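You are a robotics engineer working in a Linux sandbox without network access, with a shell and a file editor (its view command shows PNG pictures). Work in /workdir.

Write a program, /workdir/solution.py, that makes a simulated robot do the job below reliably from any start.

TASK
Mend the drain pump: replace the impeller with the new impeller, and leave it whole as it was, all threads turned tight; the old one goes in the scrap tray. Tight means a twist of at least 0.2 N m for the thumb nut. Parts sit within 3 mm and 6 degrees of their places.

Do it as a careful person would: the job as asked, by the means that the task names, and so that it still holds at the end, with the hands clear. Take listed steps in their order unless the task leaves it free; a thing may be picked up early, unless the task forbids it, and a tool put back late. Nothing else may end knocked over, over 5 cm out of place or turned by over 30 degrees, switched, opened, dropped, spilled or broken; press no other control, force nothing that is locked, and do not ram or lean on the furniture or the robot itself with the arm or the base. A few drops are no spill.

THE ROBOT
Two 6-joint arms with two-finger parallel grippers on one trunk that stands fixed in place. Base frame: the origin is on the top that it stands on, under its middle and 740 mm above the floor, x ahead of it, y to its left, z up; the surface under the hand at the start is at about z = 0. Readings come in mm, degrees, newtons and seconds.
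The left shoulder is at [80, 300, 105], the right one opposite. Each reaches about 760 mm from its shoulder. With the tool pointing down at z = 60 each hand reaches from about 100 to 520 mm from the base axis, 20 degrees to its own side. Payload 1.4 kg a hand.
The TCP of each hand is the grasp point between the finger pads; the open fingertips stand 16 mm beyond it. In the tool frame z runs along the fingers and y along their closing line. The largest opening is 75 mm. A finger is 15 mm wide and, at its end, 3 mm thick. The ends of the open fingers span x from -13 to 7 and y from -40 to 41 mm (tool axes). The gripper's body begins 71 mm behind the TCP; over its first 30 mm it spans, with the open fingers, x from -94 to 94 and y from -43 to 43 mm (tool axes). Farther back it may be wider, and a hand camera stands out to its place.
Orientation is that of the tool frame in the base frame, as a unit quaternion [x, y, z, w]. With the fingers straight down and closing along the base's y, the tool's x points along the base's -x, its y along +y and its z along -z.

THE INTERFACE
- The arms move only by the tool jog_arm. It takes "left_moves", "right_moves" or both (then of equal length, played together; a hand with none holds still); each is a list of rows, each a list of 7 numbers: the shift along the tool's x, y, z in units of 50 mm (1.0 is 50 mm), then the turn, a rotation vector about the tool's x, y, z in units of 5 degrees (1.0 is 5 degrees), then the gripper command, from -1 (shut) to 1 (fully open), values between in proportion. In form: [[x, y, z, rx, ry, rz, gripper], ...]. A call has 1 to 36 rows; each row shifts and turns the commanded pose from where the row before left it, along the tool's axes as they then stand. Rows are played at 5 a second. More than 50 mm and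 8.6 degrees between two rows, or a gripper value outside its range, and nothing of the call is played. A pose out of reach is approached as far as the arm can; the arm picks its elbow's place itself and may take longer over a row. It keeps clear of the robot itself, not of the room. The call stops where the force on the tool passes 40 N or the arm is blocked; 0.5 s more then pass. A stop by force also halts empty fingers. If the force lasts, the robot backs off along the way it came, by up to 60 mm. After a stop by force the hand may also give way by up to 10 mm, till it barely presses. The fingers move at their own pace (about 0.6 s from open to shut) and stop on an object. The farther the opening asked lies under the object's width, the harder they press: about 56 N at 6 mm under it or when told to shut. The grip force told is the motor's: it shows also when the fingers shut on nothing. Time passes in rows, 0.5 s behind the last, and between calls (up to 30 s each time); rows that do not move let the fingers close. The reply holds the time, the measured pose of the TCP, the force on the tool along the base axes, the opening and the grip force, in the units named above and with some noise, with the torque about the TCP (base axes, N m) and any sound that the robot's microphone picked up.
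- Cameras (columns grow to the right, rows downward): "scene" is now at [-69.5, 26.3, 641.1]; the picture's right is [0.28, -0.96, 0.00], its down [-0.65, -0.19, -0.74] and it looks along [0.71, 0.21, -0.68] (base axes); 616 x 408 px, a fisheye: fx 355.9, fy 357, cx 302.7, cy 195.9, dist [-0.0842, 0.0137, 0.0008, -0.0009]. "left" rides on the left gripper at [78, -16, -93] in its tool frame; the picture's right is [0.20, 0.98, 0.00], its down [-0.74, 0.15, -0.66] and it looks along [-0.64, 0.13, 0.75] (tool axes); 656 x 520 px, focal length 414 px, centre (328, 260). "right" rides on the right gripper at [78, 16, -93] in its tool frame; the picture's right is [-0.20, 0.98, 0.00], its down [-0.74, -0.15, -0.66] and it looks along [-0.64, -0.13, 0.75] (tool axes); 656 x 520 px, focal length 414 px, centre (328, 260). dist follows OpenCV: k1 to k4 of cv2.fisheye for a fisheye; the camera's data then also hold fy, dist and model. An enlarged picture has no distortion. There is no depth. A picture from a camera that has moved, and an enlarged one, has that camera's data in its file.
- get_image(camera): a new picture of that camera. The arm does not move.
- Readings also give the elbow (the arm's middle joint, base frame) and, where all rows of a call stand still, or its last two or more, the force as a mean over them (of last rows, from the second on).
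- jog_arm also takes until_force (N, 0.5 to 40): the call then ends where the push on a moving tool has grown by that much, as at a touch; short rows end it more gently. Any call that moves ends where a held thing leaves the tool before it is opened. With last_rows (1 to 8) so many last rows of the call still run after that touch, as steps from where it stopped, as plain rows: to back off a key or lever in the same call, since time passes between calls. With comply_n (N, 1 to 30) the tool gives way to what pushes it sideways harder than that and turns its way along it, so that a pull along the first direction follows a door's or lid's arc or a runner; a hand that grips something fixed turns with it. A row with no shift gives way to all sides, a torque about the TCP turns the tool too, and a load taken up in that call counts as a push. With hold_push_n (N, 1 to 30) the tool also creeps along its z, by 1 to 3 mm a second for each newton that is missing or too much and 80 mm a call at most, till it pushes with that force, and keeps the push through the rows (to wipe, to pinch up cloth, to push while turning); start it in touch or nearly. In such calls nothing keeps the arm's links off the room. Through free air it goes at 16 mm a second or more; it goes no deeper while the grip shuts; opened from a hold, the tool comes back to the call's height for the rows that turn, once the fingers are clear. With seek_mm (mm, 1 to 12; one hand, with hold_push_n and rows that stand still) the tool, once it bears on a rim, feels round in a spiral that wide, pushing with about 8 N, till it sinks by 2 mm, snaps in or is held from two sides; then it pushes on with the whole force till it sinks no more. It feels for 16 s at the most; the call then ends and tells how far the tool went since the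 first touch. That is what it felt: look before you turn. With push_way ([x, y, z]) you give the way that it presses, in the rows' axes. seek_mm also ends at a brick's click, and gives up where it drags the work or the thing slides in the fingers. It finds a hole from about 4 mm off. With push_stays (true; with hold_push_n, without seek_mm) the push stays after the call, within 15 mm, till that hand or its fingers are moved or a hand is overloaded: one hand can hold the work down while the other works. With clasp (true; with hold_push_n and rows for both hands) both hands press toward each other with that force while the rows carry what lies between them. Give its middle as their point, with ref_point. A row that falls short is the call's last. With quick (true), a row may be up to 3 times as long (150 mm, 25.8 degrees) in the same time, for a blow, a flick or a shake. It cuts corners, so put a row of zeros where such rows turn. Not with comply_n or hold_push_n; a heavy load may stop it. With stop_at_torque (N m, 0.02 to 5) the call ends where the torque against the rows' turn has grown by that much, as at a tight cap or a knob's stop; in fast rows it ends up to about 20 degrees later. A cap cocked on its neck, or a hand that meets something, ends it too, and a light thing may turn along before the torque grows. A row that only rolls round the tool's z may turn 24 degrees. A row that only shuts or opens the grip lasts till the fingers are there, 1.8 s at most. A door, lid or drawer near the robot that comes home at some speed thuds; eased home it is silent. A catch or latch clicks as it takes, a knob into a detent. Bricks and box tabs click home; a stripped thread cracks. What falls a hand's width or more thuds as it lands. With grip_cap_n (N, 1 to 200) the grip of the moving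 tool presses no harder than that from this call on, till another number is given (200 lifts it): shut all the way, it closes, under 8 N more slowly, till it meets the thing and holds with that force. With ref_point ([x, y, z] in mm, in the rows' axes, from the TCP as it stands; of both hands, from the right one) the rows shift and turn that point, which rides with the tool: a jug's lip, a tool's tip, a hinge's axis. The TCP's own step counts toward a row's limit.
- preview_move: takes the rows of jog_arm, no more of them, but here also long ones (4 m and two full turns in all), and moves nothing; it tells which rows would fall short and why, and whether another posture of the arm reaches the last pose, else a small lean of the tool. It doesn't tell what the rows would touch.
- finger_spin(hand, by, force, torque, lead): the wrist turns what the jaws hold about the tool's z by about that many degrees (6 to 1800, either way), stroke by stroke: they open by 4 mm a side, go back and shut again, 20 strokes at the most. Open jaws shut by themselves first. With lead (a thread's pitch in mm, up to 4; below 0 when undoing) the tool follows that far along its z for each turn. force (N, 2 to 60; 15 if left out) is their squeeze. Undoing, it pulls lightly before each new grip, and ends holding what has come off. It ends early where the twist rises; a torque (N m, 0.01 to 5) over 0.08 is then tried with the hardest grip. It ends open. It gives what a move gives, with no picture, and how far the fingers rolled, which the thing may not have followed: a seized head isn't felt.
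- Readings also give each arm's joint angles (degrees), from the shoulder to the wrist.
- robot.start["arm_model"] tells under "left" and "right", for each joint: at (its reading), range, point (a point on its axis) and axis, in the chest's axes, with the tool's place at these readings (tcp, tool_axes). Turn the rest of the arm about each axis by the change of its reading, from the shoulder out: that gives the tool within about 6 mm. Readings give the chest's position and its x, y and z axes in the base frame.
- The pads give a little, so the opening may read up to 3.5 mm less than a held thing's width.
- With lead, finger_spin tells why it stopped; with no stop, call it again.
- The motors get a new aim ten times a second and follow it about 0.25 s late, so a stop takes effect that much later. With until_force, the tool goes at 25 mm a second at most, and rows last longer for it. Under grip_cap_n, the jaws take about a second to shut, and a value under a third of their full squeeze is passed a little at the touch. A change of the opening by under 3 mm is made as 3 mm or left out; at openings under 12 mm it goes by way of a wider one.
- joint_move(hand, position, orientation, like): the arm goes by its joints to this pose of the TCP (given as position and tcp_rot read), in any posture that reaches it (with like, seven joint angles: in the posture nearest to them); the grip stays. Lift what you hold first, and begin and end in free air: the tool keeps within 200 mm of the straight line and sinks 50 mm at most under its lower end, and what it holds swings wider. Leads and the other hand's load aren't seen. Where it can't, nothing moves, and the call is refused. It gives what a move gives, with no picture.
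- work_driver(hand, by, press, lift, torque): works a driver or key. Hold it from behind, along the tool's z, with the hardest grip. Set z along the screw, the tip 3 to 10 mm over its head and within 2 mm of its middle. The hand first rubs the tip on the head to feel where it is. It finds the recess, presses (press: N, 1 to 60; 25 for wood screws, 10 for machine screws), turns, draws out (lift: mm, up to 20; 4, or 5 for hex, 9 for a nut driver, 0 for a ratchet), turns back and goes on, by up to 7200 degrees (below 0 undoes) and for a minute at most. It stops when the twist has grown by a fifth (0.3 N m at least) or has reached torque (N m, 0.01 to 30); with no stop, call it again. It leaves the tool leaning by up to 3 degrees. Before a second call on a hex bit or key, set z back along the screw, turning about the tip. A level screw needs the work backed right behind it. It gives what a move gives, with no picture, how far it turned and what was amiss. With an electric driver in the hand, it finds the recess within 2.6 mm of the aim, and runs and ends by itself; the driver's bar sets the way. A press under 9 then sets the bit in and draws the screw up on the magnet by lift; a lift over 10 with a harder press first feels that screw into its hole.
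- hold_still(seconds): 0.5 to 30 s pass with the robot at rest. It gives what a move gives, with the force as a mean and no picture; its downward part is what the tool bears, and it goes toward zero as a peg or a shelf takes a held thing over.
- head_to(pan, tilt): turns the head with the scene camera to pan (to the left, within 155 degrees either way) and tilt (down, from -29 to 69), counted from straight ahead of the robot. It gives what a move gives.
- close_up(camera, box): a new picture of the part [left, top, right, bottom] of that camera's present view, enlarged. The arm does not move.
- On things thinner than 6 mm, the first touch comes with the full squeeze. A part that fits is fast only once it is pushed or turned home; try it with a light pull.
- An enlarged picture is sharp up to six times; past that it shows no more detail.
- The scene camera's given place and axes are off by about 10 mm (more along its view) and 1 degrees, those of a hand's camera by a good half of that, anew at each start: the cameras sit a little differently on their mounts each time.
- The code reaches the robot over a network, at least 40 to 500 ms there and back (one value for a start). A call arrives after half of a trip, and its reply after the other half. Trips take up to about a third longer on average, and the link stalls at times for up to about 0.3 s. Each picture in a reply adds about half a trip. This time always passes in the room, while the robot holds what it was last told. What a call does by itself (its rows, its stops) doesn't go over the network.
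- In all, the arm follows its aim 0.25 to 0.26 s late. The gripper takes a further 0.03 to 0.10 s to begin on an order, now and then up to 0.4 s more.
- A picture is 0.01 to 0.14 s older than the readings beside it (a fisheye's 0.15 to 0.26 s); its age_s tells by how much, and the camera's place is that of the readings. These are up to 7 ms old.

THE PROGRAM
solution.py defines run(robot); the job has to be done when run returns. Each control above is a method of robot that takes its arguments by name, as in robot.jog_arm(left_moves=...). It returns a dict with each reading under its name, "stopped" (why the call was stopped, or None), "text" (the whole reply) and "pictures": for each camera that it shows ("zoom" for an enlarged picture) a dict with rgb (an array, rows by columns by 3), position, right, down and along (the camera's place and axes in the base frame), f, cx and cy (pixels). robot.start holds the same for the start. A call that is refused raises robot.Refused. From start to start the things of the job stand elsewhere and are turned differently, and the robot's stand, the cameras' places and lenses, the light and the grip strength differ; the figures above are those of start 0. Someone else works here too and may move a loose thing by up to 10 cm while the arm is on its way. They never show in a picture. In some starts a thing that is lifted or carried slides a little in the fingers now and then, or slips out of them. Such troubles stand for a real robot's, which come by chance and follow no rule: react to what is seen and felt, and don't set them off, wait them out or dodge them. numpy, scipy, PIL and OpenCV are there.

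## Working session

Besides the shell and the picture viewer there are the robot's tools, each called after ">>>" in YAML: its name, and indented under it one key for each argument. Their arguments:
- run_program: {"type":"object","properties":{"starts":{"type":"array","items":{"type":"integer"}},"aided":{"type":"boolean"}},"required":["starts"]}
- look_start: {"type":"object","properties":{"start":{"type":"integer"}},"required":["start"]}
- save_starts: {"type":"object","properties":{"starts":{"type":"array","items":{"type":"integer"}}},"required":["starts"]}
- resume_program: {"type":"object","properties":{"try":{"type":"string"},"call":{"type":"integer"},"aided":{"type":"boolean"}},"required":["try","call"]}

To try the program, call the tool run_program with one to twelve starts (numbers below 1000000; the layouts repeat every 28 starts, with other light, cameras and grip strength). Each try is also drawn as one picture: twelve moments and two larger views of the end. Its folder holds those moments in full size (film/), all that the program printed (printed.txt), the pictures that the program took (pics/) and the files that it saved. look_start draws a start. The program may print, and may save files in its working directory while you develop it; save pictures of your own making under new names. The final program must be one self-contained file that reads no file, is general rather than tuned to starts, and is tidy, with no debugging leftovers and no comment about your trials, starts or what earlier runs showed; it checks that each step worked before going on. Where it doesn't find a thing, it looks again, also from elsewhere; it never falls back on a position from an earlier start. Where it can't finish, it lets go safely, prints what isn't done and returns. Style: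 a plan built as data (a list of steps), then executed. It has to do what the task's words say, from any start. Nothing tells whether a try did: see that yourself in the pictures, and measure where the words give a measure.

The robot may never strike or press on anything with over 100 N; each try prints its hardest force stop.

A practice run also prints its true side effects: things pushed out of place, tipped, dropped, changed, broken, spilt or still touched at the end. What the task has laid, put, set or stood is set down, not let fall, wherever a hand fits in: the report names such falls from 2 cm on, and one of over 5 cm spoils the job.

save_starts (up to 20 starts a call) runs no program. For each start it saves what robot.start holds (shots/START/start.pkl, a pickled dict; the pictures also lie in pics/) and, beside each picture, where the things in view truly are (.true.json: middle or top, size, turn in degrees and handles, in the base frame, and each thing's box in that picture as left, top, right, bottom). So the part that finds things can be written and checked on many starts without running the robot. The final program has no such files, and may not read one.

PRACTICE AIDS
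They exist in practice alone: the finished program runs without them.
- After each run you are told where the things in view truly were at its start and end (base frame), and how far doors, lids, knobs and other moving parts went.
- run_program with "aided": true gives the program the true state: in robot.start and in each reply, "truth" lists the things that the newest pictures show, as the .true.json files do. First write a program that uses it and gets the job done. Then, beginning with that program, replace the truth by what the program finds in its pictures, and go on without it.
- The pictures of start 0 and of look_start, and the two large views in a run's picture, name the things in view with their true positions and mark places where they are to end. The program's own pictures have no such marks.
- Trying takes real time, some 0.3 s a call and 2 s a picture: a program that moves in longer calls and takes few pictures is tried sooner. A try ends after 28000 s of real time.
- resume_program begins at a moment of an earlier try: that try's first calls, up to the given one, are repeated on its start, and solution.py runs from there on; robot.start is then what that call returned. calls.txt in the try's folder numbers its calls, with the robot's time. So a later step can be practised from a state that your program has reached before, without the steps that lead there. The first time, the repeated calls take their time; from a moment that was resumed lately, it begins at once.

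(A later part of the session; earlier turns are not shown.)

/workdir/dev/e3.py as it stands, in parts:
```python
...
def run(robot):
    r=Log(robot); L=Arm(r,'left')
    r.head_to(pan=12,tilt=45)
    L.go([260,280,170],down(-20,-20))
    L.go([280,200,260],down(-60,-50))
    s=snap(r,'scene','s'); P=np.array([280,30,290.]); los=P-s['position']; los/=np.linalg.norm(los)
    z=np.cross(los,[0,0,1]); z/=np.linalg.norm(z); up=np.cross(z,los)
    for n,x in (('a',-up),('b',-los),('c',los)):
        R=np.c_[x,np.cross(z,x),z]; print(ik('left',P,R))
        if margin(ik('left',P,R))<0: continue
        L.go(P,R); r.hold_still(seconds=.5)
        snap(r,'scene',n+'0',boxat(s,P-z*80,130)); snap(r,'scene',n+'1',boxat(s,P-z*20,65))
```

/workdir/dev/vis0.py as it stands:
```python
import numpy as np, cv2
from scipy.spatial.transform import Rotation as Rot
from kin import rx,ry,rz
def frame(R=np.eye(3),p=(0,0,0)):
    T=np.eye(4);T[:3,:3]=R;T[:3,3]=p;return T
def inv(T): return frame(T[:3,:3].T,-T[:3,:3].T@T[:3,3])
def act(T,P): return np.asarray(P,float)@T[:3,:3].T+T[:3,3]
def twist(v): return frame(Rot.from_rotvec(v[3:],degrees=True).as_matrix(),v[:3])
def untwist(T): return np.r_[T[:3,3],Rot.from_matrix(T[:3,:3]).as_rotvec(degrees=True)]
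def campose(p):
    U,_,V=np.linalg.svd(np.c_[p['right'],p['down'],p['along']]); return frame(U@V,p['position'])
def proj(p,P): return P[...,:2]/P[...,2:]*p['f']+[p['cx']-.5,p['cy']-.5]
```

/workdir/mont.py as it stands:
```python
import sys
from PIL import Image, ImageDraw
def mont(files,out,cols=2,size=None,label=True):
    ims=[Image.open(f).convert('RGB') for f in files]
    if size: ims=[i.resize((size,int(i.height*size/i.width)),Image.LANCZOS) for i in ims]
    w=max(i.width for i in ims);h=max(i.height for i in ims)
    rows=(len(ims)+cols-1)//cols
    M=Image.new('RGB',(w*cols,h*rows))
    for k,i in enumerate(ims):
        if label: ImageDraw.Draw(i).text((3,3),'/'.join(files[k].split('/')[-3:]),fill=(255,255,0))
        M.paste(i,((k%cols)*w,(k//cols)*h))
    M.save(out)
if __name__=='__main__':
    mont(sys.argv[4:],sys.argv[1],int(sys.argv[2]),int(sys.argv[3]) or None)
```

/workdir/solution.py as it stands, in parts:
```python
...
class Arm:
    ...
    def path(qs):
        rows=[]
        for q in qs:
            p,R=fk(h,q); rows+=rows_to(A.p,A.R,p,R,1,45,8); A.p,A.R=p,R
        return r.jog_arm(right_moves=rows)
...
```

```bash
cd /workdir; mkdir -p src; cat > src/10_geometry.py <<'EOF'
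"""Mend the drain pump: swap its impeller, scrap the old one, and close it up tight.

Lengths are in mm and angles in degrees. A pose is a 4 x 4 matrix.
"""
from collections import namedtuple

import cv2
import numpy as np
from scipy.spatial.transform import Rotation


class Trouble(Exception):
    """A step did not work."""


# ---------------------------------------------------------------- geometry

def rx(angle):
    c, s = np.cos(np.radians(angle)), np.sin(np.radians(angle))
    return np.array([[1, 0, 0], [0, c, -s], [0, s, c]])


def ry(angle):
    c, s = np.cos(np.radians(angle)), np.sin(np.radians(angle))
    return np.array([[c, 0, s], [0, 1, 0], [-s, 0, c]])


def rz(angle):
    c, s = np.cos(np.radians(angle)), np.sin(np.radians(angle))
    return np.array([[c, -s, 0], [s, c, 0], [0, 0, 1]])


def frame(R=np.eye(3), p=(0, 0, 0)):
    T = np.eye(4)
    T[:3, :3], T[:3, 3] = R, p
    return T


def shift(x=0, y=0, z=0):
    return frame(p=(x, y, z))


def inv(T):
    return frame(T[:3, :3].T, -T[:3, :3].T @ T[:3, 3])


def act(T, points):
    return np.asarray(points, float) @ T[:3, :3].T + T[:3, 3]


def twist(v):
    return frame(Rotation.from_rotvec(v[3:], degrees=True).as_matrix(), v[:3])


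def untwist(T):
    return np.r_[T[:3, 3], Rotation.from_matrix(T[:3, :3]).as_rotvec(degrees=True)]


def norm(v, axis=None):
    return np.linalg.norm(v, axis=axis)


def wrap(angle, period=360):
    return (angle + period / 2) % period - period / 2


def heading(T):
    return np.degrees(np.arctan2(T[1, 0], T[0, 0]))


def lean(T):
    """The angle between a pose's z and the upright."""
    return np.degrees(np.arccos(np.clip(T[2, 2], -1, 1)))


def standing(xy, yaw=0, z=0):
    return frame(rz(yaw), (xy[0], xy[1], z))


def pointing_down(p, yaw, tilt=0):
    """A tool pose; with a tilt the fingers point away from the hand's camera."""
    return frame(rz(yaw) @ np.diag([-1., 1, -1]) @ ry(-tilt), p)


def between(A, B, mm, degrees=6):
    """Poses along the straight way from A to B, without A."""
    v = untwist(inv(A) @ B)
    n = int(np.ceil(max(norm(v[:3]) / mm, norm(v[3:]) / degrees, 1e-6)))
    return [A @ twist(v * (i + 1) / n) for i in range(n)]


# -------------------------------------------------------------- kinematics

SIDE = {'left': 1, 'right': -1}
LIMITS = np.array([[-148, 173], [-88, 118], [2, 175], [-88, 88], [2, 178], [-118, 118]], float)
UPPER_ARM, FOREARM, FOREARM_BEND, WRIST = 264.0, 252.24, 13.76, 74.0
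WRIST_TO_TCP = np.array([44.2, 0, 166.2])


def arm_root(side):
    return np.array([60., 300 * SIDE[side], 105])


def arm_chain(side, q):
    """The tool's pose, and the places of shoulder, elbow and both wrist joints."""
    s = SIDE[side]
    R = rz(-s * q[0])
    joints = [arm_root(side) + R @ [20, 0, 0]]
    links = (0, 0, UPPER_ARM), ry(-FOREARM_BEND) @ [0, 0, FOREARM], (0, 0, WRIST)
    for angle, link in zip(q[1:4], links):
        R = R @ ry(angle)
        joints.append(joints[-1] + R @ link)
    R = R @ rx(-s * (q[4] - 90)) @ rz(-s * q[5])
    return frame(R, joints[-1] + R @ WRIST_TO_TCP), np.array(joints)


def forward(side, q):
    return arm_chain(side, q)[0]


def inverse(side, T):
    """Joint angles for a tool pose; beyond reach, the elbow's angle is out of range."""
    s, R = SIDE[side], T[:3, :3]
    w = T[:3, 3] - R @ WRIST_TO_TCP - arm_root(side)
    swing = np.degrees(np.arctan2(w[1], w[0]))
    R = rz(-swing) @ R
    yaw = np.degrees(np.arcsin(np.clip(-R[1, 2], -1, 1)))
    pitch = np.degrees(np.arctan2(R[0, 2], R[2, 2])) % 360
    R = rx(-yaw) @ ry(-pitch) @ R
    roll = np.degrees(np.arctan2(R[1, 0], R[0, 0]))
    out = np.hypot(w[0], w[1]) - 20 - WRIST * np.sin(np.radians(pitch))
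    up = w[2] - WRIST * np.cos(np.radians(pitch))
    c = (out ** 2 + up ** 2 - UPPER_ARM ** 2 - FOREARM ** 2) / (2 * UPPER_ARM * FOREARM)
    bend = np.arccos(c) if abs(c) <= 1 else -1.
    shoulder = np.degrees(np.arctan2(out, up) - np.arctan2(FOREARM * np.sin(bend), UPPER_ARM + FOREARM * c))
    elbow = np.degrees(bend) + FOREARM_BEND
    return np.array([-s * swing, shoulder, elbow, pitch - shoulder - elbow, 90 - s * yaw, -s * roll])


def joint_room(q):
    """How far the nearest joint is from its end."""
    return min((q - LIMITS[:, 0]).min(), (LIMITS[:, 1] - q).min())


EOF
cat > src/20_shapes.py <<'EOF'
# ------------------------------------------------------------------ shapes

Solid = namedtuple('Solid', 'round colour R centre half')
ROD_AXES = {'x': ry(90), 'y': rx(-90), 'z': np.eye(3)}


def rod(colour, radius, low, high, at=(0, 0), axis='z'):
    centre = np.insert(np.array(at, float), 'xyz'.index(axis), (low + high) / 2)
    return Solid(True, colour, ROD_AXES[axis], centre, np.array([radius, radius, (high - low) / 2]))


def block(colour, x, y, z, R=np.eye(3)):
    spans = np.array([x, y, z], float)
    return Solid(False, colour, R, R @ spans.mean(1), (spans[:, 1] - spans[:, 0]) / 2)


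def both(size):
    return -size, size


# Each shape stands on z = 0, with the line of the pump's two studs along x.
STUD, STUD_TOP = 46, 138
BASE = [
    block('slate', both(75), both(49.9), (0, 4.7)),
    block('black', both(29.8), both(21.9), (4.7, 33)),
    block('copper', both(18), (22, 42.9), (8.8, 39.7)),
    rod('black', 17, 33, 52.3),
    rod('black', 32.8, 52.3, 59.7),
    block('black', both(55.2), both(10), (53, 58.7)),
    rod('red', 29.1, 59.7, 64.2),
    *[rod('steel', 4, 4.7, 6.2, (x, y)) for x in both(65.4) for y in both(40.3)],
    *[rod('steel', 3, 58.7, STUD_TOP, (x, 0)) for x in both(STUD)]]
VOLUTE = [
    rod('grey', 27.8, -.6, 30),
    block('grey', both(40), both(1.5), (0, 30)),
    rod('grey', 9.3, 0, 65.7, (18.5, 13.4), 'x'),
    *[rod('grey', 7.9, -.6, 30, (x, 0)) for x in both(STUD)]]
CHAMBER = [
    rod('blue', 27.8, 0, 25.6),
    block('blue', both(40), both(1.5), (0, 28.6)),
    rod('blue', 9.3, -67.7, 0, (-18.4, 14), 'x'),
    rod('black', 20.4, 25.6, 29.8),
    block('black', both(2.8), both(17.7), (29.8, 33.4)),
    *[rod('blue', 7.9, 0, 30.3, (x, 0)) for x in both(STUD)]]
NUT = [rod('brass', 12.7, 5.4, 15), rod('brass', 7.1, 0, 5.4)]

# The outer front edge and the inner back edge of a finger; y counts from its pad.
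FINGER_EDGES = (
    np.array([[5.4, 3.53, 14], [5.38, 4.59, 8], [5.4, 6.01, 0], [5.32, 7.45, -8], [5.62, 10.31, -16],
              [5.56, 14.6, -26], [5.6, 18.75, -36], [5.54, 22.99, -46]]),
    np.array([[-9.17, .06, 14], [-21.84, .37, 0], [-34.64, 1.33, -14], [-47.53, 2.17, -28]]))


EOF
cat > src/30_vision.py <<'EOF'
# ------------------------------------------------ fitting shapes to pictures

Edges = namedtuple('Edges', 'points pixels normals weights')
Fit = namedtuple('Fit', 'pose cov score count')


class Picture:
    """A picture without distortion. Poses given to it are in its camera's frame."""

    def __init__(self, data):
        self.rgb, self.f = data['rgb'], data['f']
        self.centre = np.array([data['cx'], data['cy']]) - .5
        self.size = np.array(self.rgb.shape[1::-1])
        U, _, V = np.linalg.svd(np.c_[data['right'], data['down'], data['along']])
        self.camera = frame(U @ V, data['position'])
        self.hidden = np.zeros(self.rgb.shape[:2], np.uint8)
        root = np.sqrt(cv2.GaussianBlur(self.rgb.astype(np.float32), (0, 0), .7) + 8)
        grey = root.mean(2, keepdims=True)
        self.tones = np.concatenate([grey, 1.2 * (root - grey)], 2)
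        self.ridge_maps = None

    def project(self, points):
        return points[..., :2] / np.maximum(points[..., 2:], 1) * self.f + self.centre

    def rays(self, pixels):
        return np.c_[(pixels - self.centre) / self.f, np.ones(len(pixels))]

    def hide(self, points, margin):
        """Leave the hull of these points out of all fits."""
        hull = cv2.convexHull(self.project(points).clip(-5000, 5000).astype(np.int32))
        cv2.fillConvexPoly(self.hidden, hull, 1)
        cv2.polylines(self.hidden, [hull], True, 1, 2 * margin)

    def shows(self, pixels):
        inside = ((pixels > 4) & (pixels < self.size - 5)).all(1)
        u, v = pixels[inside].round().astype(int).T
        inside[inside] = self.hidden[v, u] == 0
        return inside

    def cast(self, bodies, pixels):
        """Depth, solid's number and face normal of the first thing under each pixel."""
        rays = self.rays(pixels)
        depth, which, normal = np.full(len(rays), 1e9), np.full(len(rays), -1), np.zeros((len(rays), 3))
        for k, (solid, T) in enumerate((s, T) for shape, T in bodies for s in shape):
            R = T[:3, :3] @ solid.R
            o, d = -(act(T, solid.centre) @ R) / solid.half, rays @ R / solid.half
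            d[abs(d) < 1e-12] = 1e-12
            a, b = (-1 - o) / d, (1 - o) / d
            near, far = np.minimum(a, b), np.maximum(a, b)
            if solid.round:
                A, B = d[:, 0] ** 2 + d[:, 1] ** 2, d[:, :2] @ o[:2]
                D = B * B - A * (o[:2] @ o[:2] - 1)
                root = np.sqrt(np.maximum(D, 0))
                near[:, 0] = near[:, 1] = np.where(D > 0, (-B - root) / A, 1e9)
                far[:, 0] = far[:, 1] = (root - B) / A
            t = near.max(1)
            hit = np.flatnonzero((t < far.min(1)) & (t > 0) & (t < depth))
            face = near[hit].argmax(1)
            n = np.eye(3)[face] * -np.sign(d[hit])
            if solid.round:
                n = np.where(face[:, None] < 2, (o + t[hit, None] * d[hit]) * [1, 1, 0], n)
            depth[hit], which[hit], normal[hit] = t[hit], k, n @ R.T
        return depth, which, normal

    def across(self, T, points, tangents):
        """Pixels and edge normals of points, and whether their edge is seen from its side."""
        seen = act(T, points)
        pixels = self.project(seen)
        step = self.project(act(T, points + .1 * tangents)) - pixels
        length = norm(step, 1) + 1e-9
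        return pixels, step[:, ::-1] * [1, -1] / length[:, None], (seen[:, 2] > 20) & (length * seen[:, 2] > .02 * self.f)

    def edges(self, shape, T, others=(), gap=3.5):
        """The edges of a shape that should show, every few pixels."""
        step = gap * norm(act(T, shape[0].centre)) / self.f
        lines = [outline(solid, inv(T)[:3, 3], step) for solid in shape]
        points, tangents = (np.vstack(part) for part in zip(*lines))
        owner = np.repeat(np.arange(len(shape)), [len(p) for p, _ in lines])
        pixels, normals, ok = self.across(T, points, tangents)
        ok &= self.shows(pixels)
        points, owner, pixels, normals = points[ok], owner[ok], pixels[ok], normals[ok]
        bodies = [(shape, T), *others]
        beside = pixels + np.array([-2.5, -.3, .3, 2.5])[:, None, None] * normals
        depth, which, face = self.cast(bodies, beside.reshape(-1, 2))
        depth, which, face = depth.reshape(4, -1), which.reshape(4, -1), face.reshape(4, -1, 3)
        colour = np.array([s.colour for body in bodies for s in body[0]] + [''])[which]
        crease = ((face[:-1] * face[1:]).sum(2) < .6) & (which[:-1] >= 0) & (which[1:] >= 0)
        contrast = colour[:-1] != colour[1:]
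        ok = (which[1:3] == owner).any(0) & (depth[1:3].min(0) > act(T, points)[:, 2] - 2.5)
        ok &= ~(crease | contrast)[::2].any(0)
        ok &= contrast[1] | ((crease[1] | (abs(depth[1] - depth[2]) > 4)) & (colour[1] != 'black'))
        return Edges(points[ok], pixels[ok], normals[ok], np.where(contrast[1], 1, .5)[ok])

    def match(self, edges, reach):
        """For each edge point the nearest strong change of tone across it, and its strength."""
        steps = np.arange(-reach - 2, reach + 2.01, .5)
        along, profile = edges.normals[:, ::-1] * [1, -1], 0
        for k in (-1.2, 0, 1.2):
            at = ((edges.pixels + k * along)[:, None] + steps[:, None] * edges.normals[:, None]).astype(np.float32)
            profile = profile + cv2.remap(self.tones, at, None, cv2.INTER_LINEAR, borderMode=cv2.BORDER_REPLICATE) / 3
        change, steps = norm(profile[:, 4:] - profile[:, :-4], 2), steps[3:-3]
        before, here, after = change[:, :-2], change[:, 1:-1], change[:, 2:]
        merit = ((here >= after) & (here > before)) * np.minimum(here, 2) * np.exp(-.5 * (steps / (.8 * reach)) ** 2)
        best = np.arange(len(merit)), merit.argmax(1)
        a, b, c = before[best], here[best], after[best]
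        offset = steps[best[1]] + .25 * np.clip((a - c) / np.minimum(a - 2 * b + c, -1e-6), -1, 1)
        return edges.pixels + offset[:, None] * edges.normals, (merit[best] > 0) * np.clip((b - .25) / .75, 0, 1)

    def ridges(self):
        """Half-size maps of edge strength, for eight directions."""
        if self.ridge_maps is None:
            soft = cv2.GaussianBlur(self.tones, (0, 0), 1.2)
            gx, gy = cv2.Sobel(soft, -1, 1, 0) / 8, cv2.Sobel(soft, -1, 0, 1) / 8
            maps = []
            for angle in np.arange(8) * np.pi / 8:
                c, s = np.float32([np.cos(angle), np.sin(angle)])
                m = np.clip(norm(gx * c + gy * s, 2) - 1.5 * norm(gy * c - gx * s, 2), 0, .35) * (self.hidden == 0)
                m = cv2.GaussianBlur(cv2.dilate(m, np.ones((3, 3))), (0, 0), 1.5)[::2, ::2]
                maps.append(m - .7 * cv2.blur(m, (15, 15)))
            self.ridge_maps = np.array(maps)
        return self.ridge_maps

    def slide(self, edges, T, reach, scales):
        """Poses, best first, got by sliding and scaling the edges over the picture."""
        k, pad = int(reach / 2), 40
        maps = np.pad(self.ridges(), ((0, 0), (k + pad, k + pad), (k + pad, k + pad)))
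        way = np.round(np.arctan2(edges.normals[:, 1], edges.normals[:, 0]) / np.pi * 8).astype(int) % 8
        middle, found = act(T, edges.points.mean(0)), []
        for scale in scales:
            scaled = frame(p=middle * (1 / scale - 1)) @ T
            at = (self.project(act(scaled, edges.points)) / 2).round().astype(int) + pad
            at = at.clip(0, np.array(maps.shape[:0:-1]) - 2 * k - 1)
            votes = sum(w * maps[a, v:v + 2 * k + 1, u:u + 2 * k + 1] for (u, v), a, w in zip(at, way, edges.weights))
            v, u = np.unravel_index(votes.argmax(), votes.shape)
            step = np.array([u - k, v - k]) * 2 * middle[2] / scale / self.f
            found.append((votes.max(), shift(*step) @ scaled))
        return [T for _, T in sorted(found, key=lambda pair: -pair[0])]

    def refine(self, edges_at, expected, cov, T, reaches):
        """Pull a pose onto the picture's edges; cov tells how far it may be from the expected one."""
        trust = np.linalg.inv(cov)
        for reach in reaches:
            edges = edges_at(T)
            if len(edges.points) < 12:
                return Fit(expected, cov, 0, 0)
            goals, strength = self.match(edges, reach)
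            strength = strength * edges.weights
            for _ in range(4):
                seen = act(T, edges.points)
                miss = ((goals - self.project(seen)) * edges.normals).sum(1)
                slope = np.c_[edges.normals, -(edges.normals * seen[:, :2]).sum(1) / seen[:, 2]]
                slope = slope * (self.f / seen[:, 2:]) @ T[:3, :3]
                J = np.c_[slope, np.radians(np.cross(edges.points, slope))]
                w = strength / (1 + (miss / max(.6, reach / 3)) ** 2) ** 2 / 3
                H = J.T @ (J * w[:, None]) + trust
                T = T @ twist(np.linalg.solve(H, J.T @ (w * miss) - trust @ untwist(inv(expected) @ T)))
        return Fit(T, np.linalg.inv(H), (strength * (abs(miss) < 1)).sum() / edges.weights.sum(), len(miss))

    def fit(self, edges_at, expected, cov, wide=0, scales=(.89, .925, .96, 1, 1.04, 1.08, 1.12)):
        """The best pose near the expected one, or within so many pixels of it."""
        starts, edges = [expected], edges_at(expected)
        if wide and len(edges.points) >= 12:
            starts += self.slide(edges, expected, wide, scales)[:3]
        return max((self.refine(edges_at, expected, cov, T, (10, 8, 6, 4, 3, 2)) for T in starts), key=lambda f: f.score)


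def outline(solid, eye, step):
    """Points and tangents on a solid's edges and silhouettes."""
    points, tangents = [], []

    def line(through, axis):
        n = max(1, int(2 * solid.half[axis] / step))
        row = np.tile(np.array(through, float), (n, 1))
        row[:, axis] = (np.arange(n) + .5) / n * 2 - 1
        points.append(row)
        tangents.append(np.tile(np.eye(3)[axis], (n, 1)))

    if solid.round:
        a = np.linspace(0, 2 * np.pi, max(10, int(2 * np.pi * solid.half[0] / step)), endpoint=False)
        for end in both(1):
            points.append(np.c_[np.cos(a), np.sin(a), np.full(len(a), end)])
            tangents.append(np.c_[-np.sin(a), np.cos(a), 0 * a])
        x, y, _ = (eye - solid.centre) @ solid.R / solid.half
        if np.hypot(x, y) > 1:
            for a in np.arctan2(y, x) + np.array(both(np.arccos(1 / np.hypot(x, y)))):
                line((np.cos(a), np.sin(a), 0), 2)
    else:
        for axis in range(3):
            for u in both(1):
                for v in both(1):
                    line(np.insert([u, v], axis, 0), axis)
    return np.vstack(points) * solid.half @ solid.R.T + solid.centre, np.vstack(tangents) @ solid.R.T


def finger_edges(picture, T, width):
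    """The silhouettes of both fingers, as their own camera sees them."""
    points, tangents = [], []
    for side in both(1):
        for line in FINGER_EDGES:
            line = (line + [0, width / 2, 0]) * [1, side, 1]
            for a, b in zip(line[:-1], line[1:]):
                n = int(abs(a[2] - b[2]) / 1.5)
                points.append(a + (np.arange(n)[:, None] + .5) / n * (b - a))
                tangents.append(np.tile((b - a) / norm(b - a), (n, 1)))
    points = np.vstack(points)
    pixels, normals, ok = picture.across(T, points, np.vstack(tangents))
    ok &= picture.shows(pixels) & ((points[:, 0] > 0) | (np.sign(points[:, 1]) * inv(T)[1, 3] < width / 2 - 6))
    return Edges(points[ok], pixels[ok], normals[ok], np.ones(ok.sum()))


def hide_gripper(picture, T, width):
    tip = [[5.4, 0, 17], [-7, 0, 17], [5.4, 3, 17], [5.4, 7.5, -8], [5.4, 0, -8], [-29, 1, -8]]
    root = [[5.4, 7.5, -8], [5.4, 0, -8], [-29, 1, -8], [5.5, 26, -52], [5.5, 26, -70], [5.5, 2, -70], [-78, 4, -60]]
    for side in both(1):
        for hull in (tip, root):
            picture.hide(act(T, (np.array(hull) + [0, width / 2, 0]) * [1, side, 1]), 4)
    picture.hide(act(T, [[x, y, z] for x in (-100, 4) for y in both(62) for z in (-57, -75)]), 4)


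def spread(*deviations):
    return np.diag(np.square(np.array(deviations, float)))


EOF
cat > src/40_arm.py <<'EOF'
# --------------------------------------------------------------------- arms

OPEN, SHUT = 75., 0.


class Arm:
    """One soft arm. Its true joint angles are its readings plus offsets that its camera keeps up to date."""

    def __init__(self, robot, side):
        self.robot, self.side, self.opening = robot, side, OPEN
        self.offsets, self.doubt = np.zeros(6), spread(1.2, 1.5, 1.5, 2.5, 2, 2.5)
        self.friction = np.array([.35, .4, .4, .65, .55, .4])
        self.sag, self.push = np.zeros(6), np.zeros(6)
        self.q = None
        self.note(robot.start)
        self.command = forward(side, self.q)
        self.mount = inv(self.command) @ Picture(robot.start['pictures'][side]).camera
        self.eye = self.mount

    def note(self, reply):
        R = Rotation.from_quat(reply[self.side + '_tcp_rot']).as_matrix()
        q = inverse(self.side, frame(R, reply[self.side + '_position']))
        if self.q is not None:
            moved = norm(q - self.q)
            self.doubt = self.doubt + spread(.5, .6, .6, .7, .6, .7) * min(1, .03 + moved / 40)
        self.q, self.width = q, reply[self.side + '_width']
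        self.force = np.array(reply[self.side + '_force'])
        self.moment = np.array(reply[self.side + '_moment'])
        return reply

    @property
    def pose(self):
        return forward(self.side, self.q + self.offsets)

    def joints(self, T):
        """The readings at which the tool truly has this pose."""
        return inverse(self.side, T) - self.offsets

    def rows(self, aims, mm=30, degrees=7):
        rows, grip = [], float(np.clip(self.opening / OPEN * 2 - 1, -1, 1))
        for aim in aims:
            for T in between(self.command, aim, mm, degrees):
                rows.append([*(untwist(inv(self.command) @ T) / [50, 50, 50, 5, 5, 5]).tolist(), grip])
                self.command = T
        return rows

    def jog(self, rows, **options):
        for i in range(0, len(rows), 36):
            reply = self.note(self.robot.jog_arm(**{self.side + '_moves': rows[i:i + 36]}, **options))
            if reply['stopped']:
                self.command = forward(self.side, self.q + self.sag)
                break
        return reply

    def follow(self, path, **options):
        """Go through joint readings, leading each joint by what its friction holds back."""
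        aims, last = [], self.q
        for q in path:
            self.push = self.friction * np.clip((q - last) / .15, -1, 1)
            aim = np.clip(q + self.sag + self.push, LIMITS[:, 0] + .3, LIMITS[:, 1] - .3)
            aims.append(forward(self.side, aim))
            last = q
        return self.jog(self.rows(aims, 45, 8.3), **options)

    def line(self, T, mm=20, **options):
        """Move the tool straight to a pose, by so many mm a row."""
        return self.follow([self.joints(P) for P in between(self.pose, T, mm)], **options)

    def settle(self, T, mm=1., degrees=.6, tries=5):
        """Nudge the tool until its readings put it at a pose."""
        goal = self.joints(T)
        for _ in range(tries):
            miss = untwist(inv(self.pose) @ T)
            if norm(miss[:3]) < mm and norm(miss[3:]) < degrees:
                break
            error = goal - self.q
            way = np.sign(error) * (abs(error) > .05)
            self.push = np.where(way == np.sign(self.push), self.push + .8 * error, .7 * way * self.friction)
            self.jog(self.rows([forward(self.side, goal + self.sag + self.push)]))

    def fingers(self, opening, **options):
        self.opening = opening
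        return self.jog(self.rows([self.command] * (4 if opening == SHUT else 1)), **options)

    def resume_command(self):
        """Make the commanded pose known again, after a call that moved it by itself."""
        self.command, self.push = forward(self.side, self.q + self.sag), np.zeros(6)
        self.note(self.robot.joint_move(
            hand=self.side, position=self.command[:3, 3].tolist(),
            orientation=Rotation.from_matrix(self.command[:3, :3]).as_quat().tolist()))

    def look(self):
        picture = Picture(self.robot.get_image(camera=self.side)['pictures'][self.side])
        picture.camera = self.pose @ self.eye
        hide_gripper(picture, inv(self.eye), self.width)
        return picture

    def find_eye(self):
        """Measure where the camera sits on the hand, from the fingers in its picture."""
        picture = Picture(self.robot.get_image(camera=self.side)['pictures'][self.side])
        fit = picture.fit(lambda T: finger_edges(picture, T, self.width), inv(self.mount),
                          spread(8, 8, 8, .4, .4, .4), 70, np.arange(.84, 1.19, .03))
        if fit.score > .7:
            self.eye = inv(fit.pose)
        return fit.score > .7

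    def sight(self, picture, shape, place, others=(), wide=0):
        """Correct the joint offsets by a shape whose place is known."""
        def view(offsets):
            return inv(forward(self.side, self.q + offsets) @ self.eye) @ place
        expected = view(self.offsets)
        J = np.array([untwist(inv(expected) @ view(self.offsets + .01 * e)) / .01 for e in np.eye(6)]).T
        fit = picture.fit(lambda T: picture.edges(shape, T, others), expected, J @ self.doubt @ J.T, wide)
        if fit.score > .5:
            picture.camera = place @ inv(fit.pose)
            self.offsets = inverse(self.side, picture.camera @ inv(self.eye)) - self.q
            self.doubt = np.linalg.solve(J, np.linalg.solve(J, fit.cov).T)
        return fit


def moved(shape, T):
    return [s._replace(R=T[:3, :3] @ s.R, centre=act(T, s.centre)) for s in shape]


EOF
cat > dev/dbg.py <<'EOF'
# development only: logging, overlays
import pickle, sys, time, os
np.set_printoptions(precision=2,suppress=True,linewidth=200)
LOGF=open('log.txt','a') if os.path.basename(os.getcwd()).count('_start') else sys.stdout
def log(*a): print(*a,file=LOGF,flush=True)
def overlay(pic,edges_at,fit,scale=1):
    im=cv2.resize((255*(pic.rgb/255.)**.8).astype('uint8'),None,fx=scale,fy=scale,interpolation=cv2.INTER_CUBIC)
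    e=edges_at(fit.pose)
    if len(e.points):
        g,w=pic.match(e,2); ok=(norm(g-e.pixels,1)<1)&(w>0)
        for p,o in zip(e.pixels,ok): cv2.circle(im,tuple(int(x) for x in ((p+.5)*scale-.5)*16),12,(0,255,0) if o else (255,0,255),-1,cv2.LINE_AA,4)
    return im
class Rec:
    n=0; truth=None
    def __init__(s,robot):
        s.r=robot; s.start=robot.start; s.Refused=robot.Refused; s.calls=[]; s.last=robot.start; s.truth=robot.start.get('truth')
    def __getattr__(s,name):
        def f(**k):
            try: r=getattr(s.r,name)(**k)
            except s.Refused as e:
                log('REFUSED',name,e); raise
            Rec.n+=1
            e={a:b for a,b in r.items() if a!='pictures'}
            if r.get('truth'): s.truth=r['truth']
            with open('calls.pkl','ab') as F: pickle.dump((Rec.n,name,k,e),F)
            h=k.get('hand') or ('left' if 'left_moves' in k else 'right' if 'right_moves' in k else None)
            opts={a:b for a,b in k.items() if not a.endswith('moves') and a not in('hand','position','orientation')}
            if h and h+'_position' in r:
                extra=[l for l in r['text'].split('\n') if not l.startswith(('t:','left_','right_','chest','head pan')) and 'joints allow' not in l]
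                log(f"#{Rec.n} t{r['t']} {name[:6]} {h[0]} n{len(k.get(h+'_moves',[]))}",r[h+'_position'],'F',r[h+'_force'],r[h+'_moment'],'w',r[h+'_width'],r[h+'_grip_force'],opts or '',*extra)
                s.last=r
            else: log(f'#{Rec.n}',name,opts)
            for p in r.get('pictures',{}).values(): p['n']=Rec.n
            return r
        return f
_init=Picture.__init__
def _i(s,d): _init(s,d); s.n=d.get('n',0); s.k=0; s.data=d
Picture.__init__=_i
_fit=Picture.fit
def _f(s,edges_at,expected,cov,*a,**k):
    t=time.time(); f=_fit(s,edges_at,expected,cov,*a,**k); s.k+=1
    log(f'   fit {s.n}.{s.k} {sys._getframe(1).f_code.co_name} score {f.score:.2f} n {f.count} moved',untwist(inv(expected)@f.pose),'sd',np.sqrt(np.diag(f.cov)),f'{time.time()-t:.1f}s')
    if LOGF is not sys.stdout: cv2.imwrite(f'fit{s.n:04d}_{s.k}.jpg',overlay(s,edges_at,f)[...,::-1],[1,92])
    return f
Picture.fit=_f
def true(robot,name): return [t for t in robot.truth if t['name']==name]
def tell(robot,*names):
    log('   TRUTH',[(t['name'],t['centre'],t['yaw'],t['tilt']) for t in robot.truth if 'centre' in t and any(n in t['name'] for n in names)])
def keep(name,**k): pickle.dump(k,open(name+'.pkl','wb'))
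def keep_view(name,arm,pic,**k): keep(name,data=pic.data,camera=pic.camera,hidden=pic.hidden,eye=arm.eye,pose=arm.pose,width=arm.width,**k)
def save_arm(name,*arms,**k): keep(name,arms=[{a:b for a,b in x.__dict__.items() if a!='robot'} for x in arms],n=Rec.n,**k); log('SAVED',name,'at call',Rec.n)
def load_arm(path,robot):
    d=pickle.load(open(path,'rb')); out=[]
    for a in d['arms']: x=Arm.__new__(Arm); x.__dict__.update(a); x.robot=robot; out.append(x)
    Rec.n=d['n']; return out,d
EOF
cat > dev/e5.py <<'EOF'
def pumpshape(n):
    parts=[BASE,moved(VOLUTE,shift(z=65)),moved(CHAMBER,shift(z=95)),moved(NUT,shift(STUD,0,125)),moved(NUT,shift(-STUD,0,125))]
    return sum(parts[:n],[])
def run(robot):
    r=Rec(robot); A=Arm(r,'left'); W=standing((250,50),-90); S=pumpshape(5)
    A.line(pointing_down((270,280,150),-20,10),30); log(A.find_eye(),untwist(inv(A.mount)@A.eye))
    for T in (pointing_down((240,140,175),-80,12),pointing_down((250,96,170),-60,5)):
        A.line(T,30); A.settle(T); A.sight(A.look(),S,W,wide=60); log('off',A.offsets)
    T=pointing_down((250,96,160),-60); A.opening=40; A.line(T); A.settle(T); A.sight(A.look(),S,W); A.settle(T,.7);log('off',A.offsets,A.pose[:3,3])
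    T=pointing_down((250,96,145),-60); A.line(T,5); A.settle(T); A.sight(A.look(),S,W); A.settle(T,.7);log('off',A.offsets,A.pose[:3,3])
    save_arm('s1',A)
    for k in range(4):
        o=A.note(r.finger_spin(hand='left',by=-720,force=20,lead=-1)); log(A.q,A.pose[:3,3]); A.look(); tell(r,'nut')
EOF
cat > mk.sh <<'EOF'
#!/bin/bash
# mk.sh exp.py : src + debug + experiment
cd /workdir; cat src/*.py dev/dbg.py "$@" > solution.py
EOF
chmod +x mk.sh; ./mk.sh dev/e5.py
```

```text
(no output)
```

>>> run_program:
  starts: [0]
  aided: true

```text
start 0: the program ran to its end; ended at 173 s after 36 calls; force stops 0; side effects: dp nut0 is still touched; picture: runs/008_start0/film.png
truly, at the start (base frame, mm): pump volute middle [250.0, 44.0, 80.0], turned -90.0 degrees; lint chamber middle [250.0, 57.0, 112.0], turned -90.0 degrees; new impeller middle [130.0, -131.0, 12.0], turned -48.0 degrees; thumb nut middle [250.0, 96.0, 132.0], turned -90.0 degrees; thumb nut middle [250.0, 4.0, 132.0], turned -90.0 degrees; scrap top [269.0, -249.0, 4.0], turned -51.0 degrees; scrap tray middle [269.0, -249.0, 11.0], turned -51.0 degrees; pump leaflet middle [521.0, 12.0, 133.0], turned -94.0 degrees
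truly, at the end (base frame, mm): pump volute middle [250.0, 44.0, 80.0], turned -90.0 degrees; lint chamber middle [250.0, 57.0, 112.0], turned -90.0 degrees; new impeller middle [130.0, -131.0, 12.0], turned -48.0 degrees; thumb nut middle [250.0, 96.0, 133.0], turned -38.0 degrees; thumb nut middle [250.0, 4.0, 132.0], turned -90.0 degrees; scrap top [269.0, -249.0, 4.0], turned -51.0 degrees; scrap tray middle [269.0, -249.0, 11.0], turned -51.0 degrees; pump leaflet middle [521.0, 12.0, 133.0], turned -94.0 degrees
```

```bash
cd /workdir; d=$(ls -d runs/* | tail -1); echo $d; cut -c1-420 $d/log.txt
```

```text
runs/008_start0
#1 t1.7 jog_ar l n5 [269.3, 276.7, 149.2] F [4.5, -1.2, 4.1] [0.03, -0.05, 0.07] w 75.0 0.1 
#2 get_image {'camera': 'left'}
   fit 2.1 find_eye score 0.98 n 128 moved [-6.24  2.84  5.11 -0.61 -0.32  0.22] sd [0.18 0.19 0.39 0.18 0.25 0.31] 0.2s
True [-0.95 -0.68 -8.24  0.44 -0.26 -0.51]
#3 t5.1 jog_ar l n10 [238.9, 140.5, 174.0] F [-4.1, 2.1, -4.6] [0.0, -0.15, 0.09] w 75.0 0.1 
#4 t6.1 jog_ar l n1 [239.4, 139.6, 174.8] F [-1.2, 0.5, -1.7] [-0.07, -0.03, -0.03] w 75.0 0.1 
#5 get_image {'camera': 'left'}
   fit 5.1 sight score 0.89 n 522 moved [13.13  3.47  1.93  0.83 -1.9   1.35] sd [0.24 0.14 0.32 0.09 0.13 0.13] 1.2s
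off [-0.88  0.97 -1.22  2.43  0.5  -2.35]
#6 t9.4 jog_ar l n4 [246.1, 88.5, 169.0] F [-1.7, 2.6, -2.7] [-0.11, -0.01, 0.02] w 75.0 0.0 
#7 t10.3 jog_ar l n1 [248.0, 87.8, 168.4] F [-3.8, 2.5, -4.4] [0.06, -0.07, 0.09] w 75.0 0.0 
#8 get_image {'camera': 'left'}
   fit 8.1 sight score 0.87 n 381 moved [-0.33  0.91 -0.92 -0.12 -0.16  0.2 ] sd [0.3  0.19 0.31 0.09 0.1  0.16] 1.1s
off [-0.5   1.01 -1.5   2.71  0.71 -2.19]
#9 t12.9 jog_ar l n1 [246.1, 91.0, 155.0] F [-2.2, 3.2, -2.3] [-0.05, -0.02, -0.03] w 40.0 0.1 
#10 t13.9 jog_ar l n1 [249.1, 88.3, 157.4] F [-3.6, 3.6, -3.8] [-0.05, -0.06, 0.04] w 40.0 0.2 
#11 get_image {'camera': 'left'}
   fit 11.1 sight score 0.88 n 398 moved [-1.64 -1.51 -0.39 -0.26  0.23  0.  ] sd [0.27 0.12 0.33 0.07 0.09 0.13] 0.2s
#12 t15.5 jog_ar l n1 [246.1, 91.4, 154.8] F [-0.6, 1.1, -0.7] [-0.17, -0.02, 0.03] w 40.0 0.1 
#13 t16.4 jog_ar l n1 [247.3, 90.6, 154.5] F [-1.6, 0.2, -2.1] [0.06, 0.0, 0.02] w 40.0 0.0 
#14 t17.4 jog_ar l n1 [247.7, 88.7, 157.5] F [-0.8, 1.8, -2.9] [-0.16, 0.01, 0.03] w 40.0 0.1 
#15 t18.3 jog_ar l n1 [248.2, 88.2, 157.2] F [2.9, -3.1, 2.5] [0.02, 0.01, -0.06] w 40.0 0.0 
#16 t19.3 jog_ar l n1 [248.3, 89.9, 156.4] F [2.3, -1.7, 1.4] [0.0, 0.05, 0.02] w 40.0 0.1 
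off [-0.47  0.99 -1.57  2.46  0.75 -2.16] [250.58  96.59 159.48]
#17 t20.6 jog_ar l n3 [246.7, 89.6, 139.4] F [4.1, -3.5, 2.1] [0.05, 0.07, -0.04] w 40.0 0.2 
#18 t21.5 jog_ar l n1 [246.8, 91.5, 142.3] F [-2.9, 1.4, -1.8] [0.0, -0.12, 0.09] w 40.0 0.1 
#19 t22.6 jog_ar l n1 [246.6, 90.3, 141.7] F [-2.9, 4.4, -2.5] [-0.03, 0.06, -0.01] w 40.0 0.1 
#20 t23.5 jog_ar l n1 [249.1, 88.9, 142.4] F [-5.1, 5.6, -3.6] [0.0, 0.0, 0.03] w 40.0 0.0 
#21 t24.5 jog_ar l n1 [248.6, 88.7, 142.3] F [3.0, -1.0, 1.7] [-0.02, 0.02, -0.08] w 40.0 0.0 
#22 t25.5 jog_ar l n1 [248.3, 89.8, 141.1] F [0.9, -2.7, 3.1] [0.09, 0.05, -0.03] w 40.0 0.1 
#23 get_image {'camera': 'left'}
   fit 23.1 sight score 0.84 n 411 moved [ 0.92  0.84  0.31  0.09 -0.15  0.02] sd [0.26 0.11 0.29 0.07 0.1  0.13] 0.3s
#24 t27.1 jog_ar l n1 [248.0, 89.3, 141.4] F [4.2, -4.3, 0.7] [0.11, 0.08, -0.04] w 40.0 0.1 
#25 t28.1 jog_ar l n1 [248.1, 90.3, 141.5] F [1.7, -2.0, 0.1] [0.04, 0.03, -0.05] w 40.0 0.0 
#26 t29.1 jog_ar l n1 [247.6, 89.0, 141.5] F [-2.0, 2.5, -1.4] [-0.02, 0.02, -0.05] w 40.0 0.0 
#27 t30.1 jog_ar l n1 [248.5, 89.1, 141.4] F [-0.2, 0.0, -1.0] [0.02, 0.0, 0.0] w 40.0 0.0 
#28 t31.0 jog_ar l n1 [247.4, 89.4, 141.6] F [-0.1, -0.5, -0.8] [-0.02, 0.0, 0.03] w 40.0 0.1 
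off [-0.44  0.96 -1.46  2.55  0.78 -2.15] [249.22  96.52 144.53]
SAVED s1 at call 28
#29 t92.0 finger l n0 [249.1, 87.9, 140.3] F [3.7, -1.8, 2.2] [0.05, 0.01, -0.05] w 75.0 0.0 {'by': -720, 'force': 20, 'lead': -1} fingers rolled: -63.0 strokes: 3
[ 40.13  -3.2  104.36  77.14  90.18 112.56] [247.29  94.35 141.49]
#30 get_image {'camera': 'left'}
   TRUTH [('thumb nut', [250.0, 96.0, 133.0], -39.0, 0), ('thumb nut', [250.0, 4.0, 132.0], -90.0, 0)]
#31 t122.1 finger l n0 [251.2, 92.5, 138.0] F [-0.5, -2.9, 1.5] [0.19, -0.02, 0.02] w 25.3 15.9 {'by': -720, 'force': 20, 'lead': -1} fingers rolled: -3.0 strokes: 3 stopped: the arm has no room for the strokes
[ 39.14  -3.57 105.25  77.58  89.61 117.7 ] [249.24  98.75 139.27]
#32 get_image {'camera': 'left'}
   TRUTH [('thumb nut', [250.0, 96.0, 133.0], -39.0, 0), ('thumb nut', [250.0, 4.0, 132.0], -90.0, 0)]
#33 t148.1 finger l n0 [251.6, 94.4, 136.6] F [1.0, -0.9, 1.8] [0.15, 0.02, -0.01] w 25.3 16.4 {'by': -720, 'force': 20, 'lead': -1} fingers rolled: -3.0 strokes: 3 stopped: the arm has no room for the strokes
[ 38.53  -3.14 105.16  78.03  89.19 117.66] [249.58 100.61 137.96]
#34 get_image {'camera': 'left'}
   TRUTH [('thumb nut', [250.0, 96.0, 133.0], -39.0, 0), ('thumb nut', [250.0, 4.0, 132.0], -90.0, 0)]
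#35 t172.2 finger l n0 [251.9, 95.6, 136.1] F [0.1, -3.8, 1.8] [0.13, -0.08, -0.02] w 25.3 16.4 {'by': -720, 'force': 20, 'lead': -1} fingers rolled: -3.0 strokes: 3 stopped: the arm has no room for the strokes
[ 37.67  -2.73 105.01  78.47  88.17 117.43] [249.82 101.74 137.53]
#36 get_image {'camera': 'left'}
   TRUTH [('thumb nut', [250.0, 96.0, 133.0], -38.0, 0), ('thumb nut', [250.0, 4.0, 132.0], -90.0, 0)]
```

View /workdir/runs/008_start0/film.png

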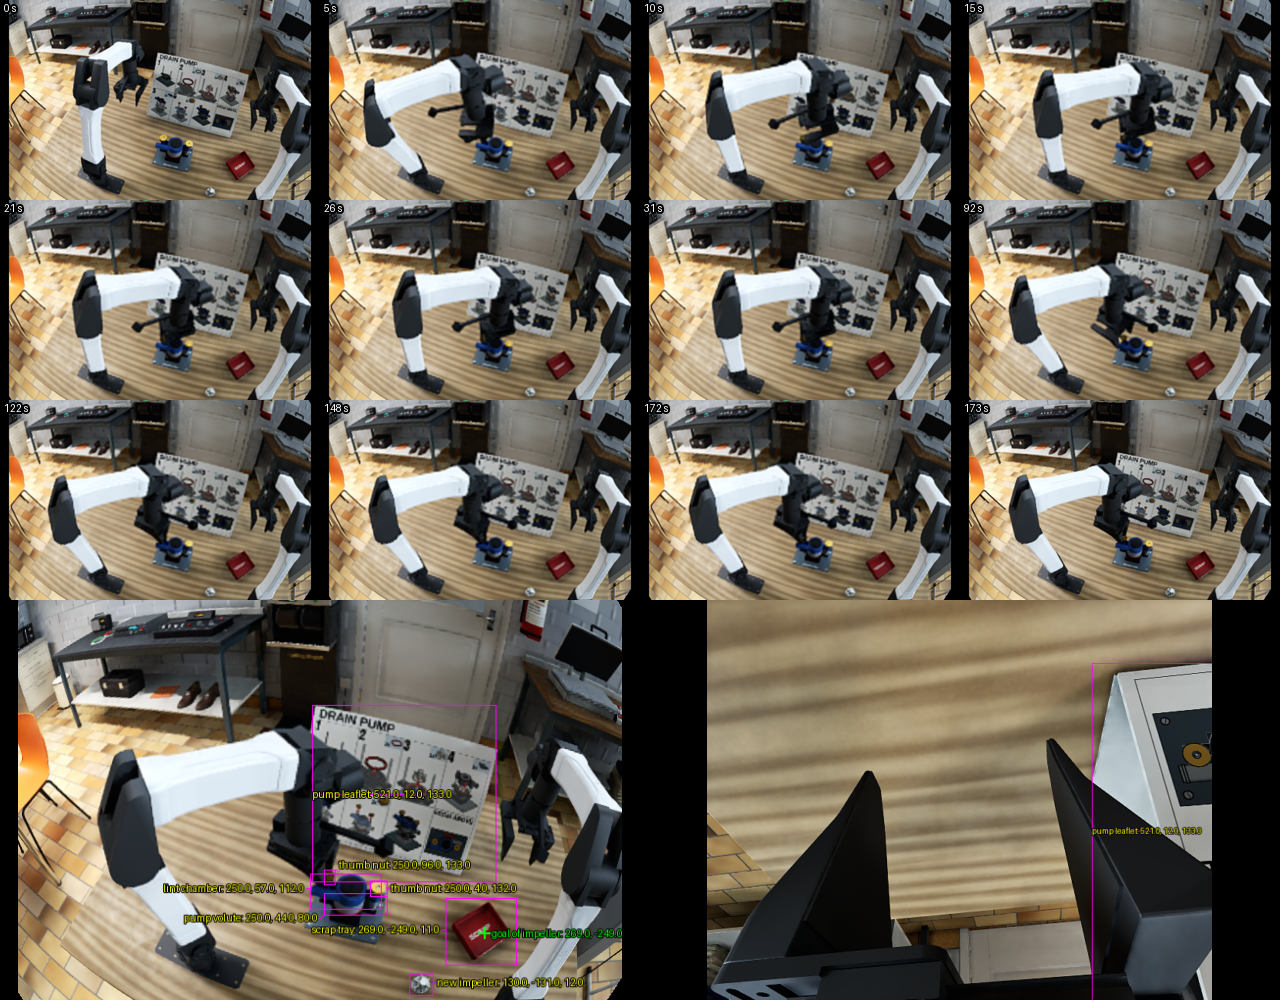

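```bash
cd /workdir; cat > dev/calls.py <<'EOF'
import pickle
def calls(d):
    out=[]
    with open(d+'/calls.pkl','rb') as F:
        while True:
            try: out.append(pickle.load(F))
            except EOFError: return out
EOF
python3 - <<'EOF'
import sys; sys.path.insert(0,'dev')
from calls import *
for n,name,k,e in calls('runs/008_start0'):
    if n in(28,29,31): print(n,[l for l in e['text'].split('\n') if not l.startswith(('right','chest','head'))])
EOF
python3 mont.py pics/a.png 3 0 runs/008_start0/fit0023_1.jpg $(ls runs/008_start0/pics/*left.png | tail -4 | head -2)
```

```text
28 ['t: 31.0', 'left_position: [247.4, 89.4, 141.6]', 'left_tcp_rot: [0.489, 0.872, -0.011, 0.013]', 'left_force: [-0.1, -0.5, -0.8]', 'left_moment: [-0.02, 0.0, 0.03]', 'left_width: 40.0', 'left_grip_force: 0.1', 'left_joint angles: [49.3, 10.0, 0.0, 89.5, 78.6, 89.3, -9.1]', 'left_elbow: [103.0, 249.9, 364.9]', "left joints allow a turn about the tool's z of: [110.0, -130.0]"]
29 ['t: 92.0', 'left_position: [249.1, 87.9, 140.3]', 'left_tcp_rot: [-0.591, 0.807, -0.014, 0.005]', 'left_force: [3.7, -1.8, 2.2]', 'left_mean force: [3.6, -1.81, 1.8]', 'left_moment: [0.05, 0.01, -0.05]', 'left_width: 75.0', 'left_grip_force: 0.0', 'left_joint angles: [40.2, -3.1, 0.0, 104.3, 77.2, 90.2, 112.5]', 'left_elbow: [63.9, 295.9, 369.1]', 'fingers rolled: -63.0', 'strokes: 3']
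31 ['t: 122.1', 'left_position: [251.2, 92.5, 138.0]', 'left_tcp_rot: [-0.633, 0.774, -0.007, -0.002]', 'left_force: [-0.5, -2.9, 1.5]', 'left_moment: [0.19, -0.02, 0.02]', 'left_width: 25.3', 'left_grip_force: 15.9', 'left_joint angles: [39.1, -3.6, 0.0, 105.2, 77.5, 89.6, 117.6]', 'left_elbow: [62.9, 297.9, 369.0]', 'fingers rolled: -3.0', 'strokes: 3', 'stopped: the arm has no room for the strokes']
```

View /workdir/pics/a.png

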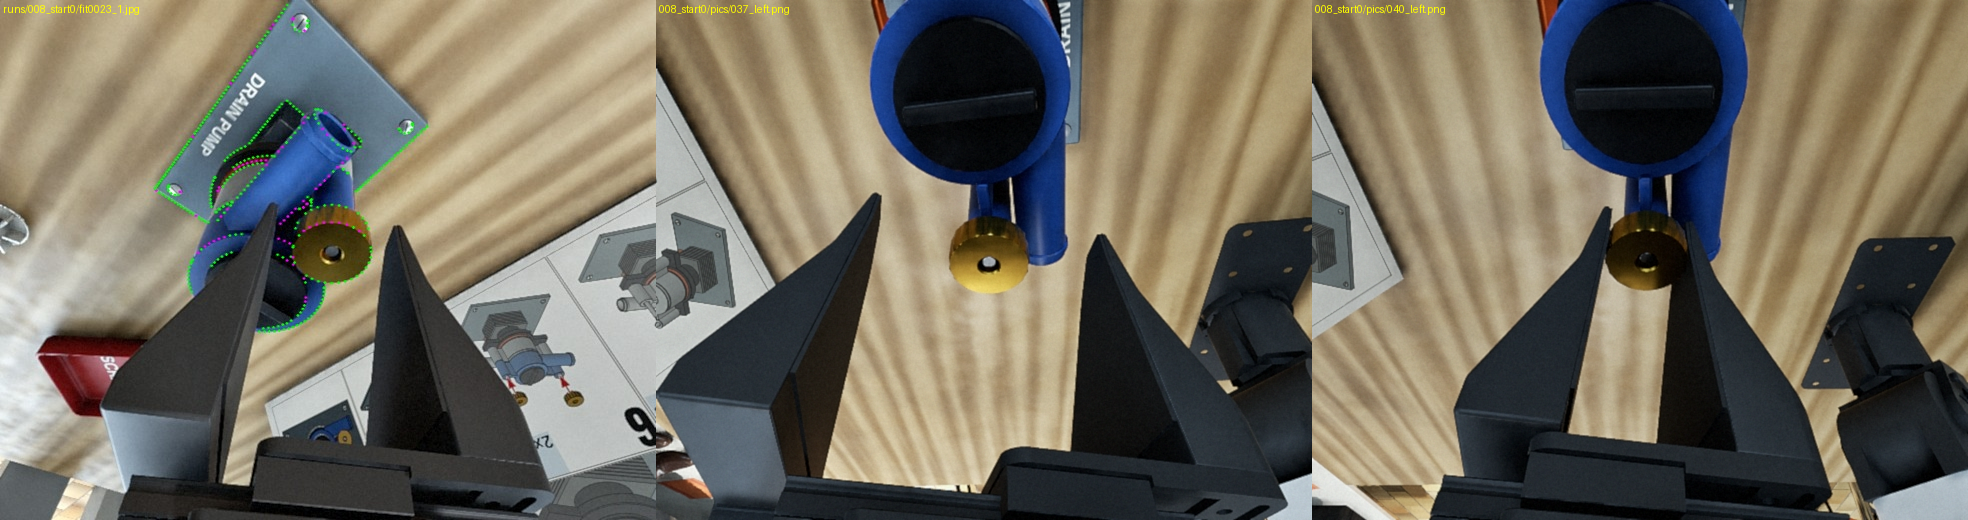

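```bash
cd /workdir; cat > dev/e6.py <<'EOF'
def pumpshape(n):
    parts=[BASE,moved(VOLUTE,shift(z=65)),moved(CHAMBER,shift(z=95)),moved(NUT,shift(STUD,0,125)),moved(NUT,shift(-STUD,0,125))]
    return sum(parts[:n],[])
def run(robot):
    r=Rec(robot); (A,),d=load_arm('/workdir/runs/008_start0/s1.pkl',r); W=standing((250,50),-90); S=pumpshape(4)
    z=144.5; P=lambda yaw,dz=0: pointing_down((250,96,z+dz),yaw)
    def arc(a,b,step=7.5,dz=0,**k): return A.follow([A.joints(P(y,dz)) for y in np.linspace(a,b,int(abs(b-a)/step)+2)[1:]],**k)
    A.opening=36; arc(-60,-130); rise=0
    for k in range(12):
        pic=A.look(); N=inv(pic.camera)@W@shift(-STUD,0,125+rise)
        A.sight(pic,S,W,[(NUT,N)]); N=inv(pic.camera)@W@shift(-STUD,0,125+rise)
        f=pic.fit(lambda T: pic.edges(NUT,T),N,spread(.3,.3,2,.3,.3,.01)); rise=(inv(W)@pic.camera@f.pose)[2,3]-125
        log('rise',rise,'off',A.offsets,'at',A.pose[:3,3]); tell(r,'nut'); z=144.5+rise
        A.settle(P(-130),1.5,1,2)
        A.fingers(20 if k==0 else 23.5); 
        if k==0:
            for a in range(-130,-100,3): arc(a,a+3)
            arc(-100,30)
        else: arc(-130,30)
        log('at',A.pose[:3,3]); A.fingers(36); arc(30,-130)
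        save_arm(f'k{k}',A,rise=rise)
EOF
./mk.sh dev/e6.py
```

```text
(no output)
```

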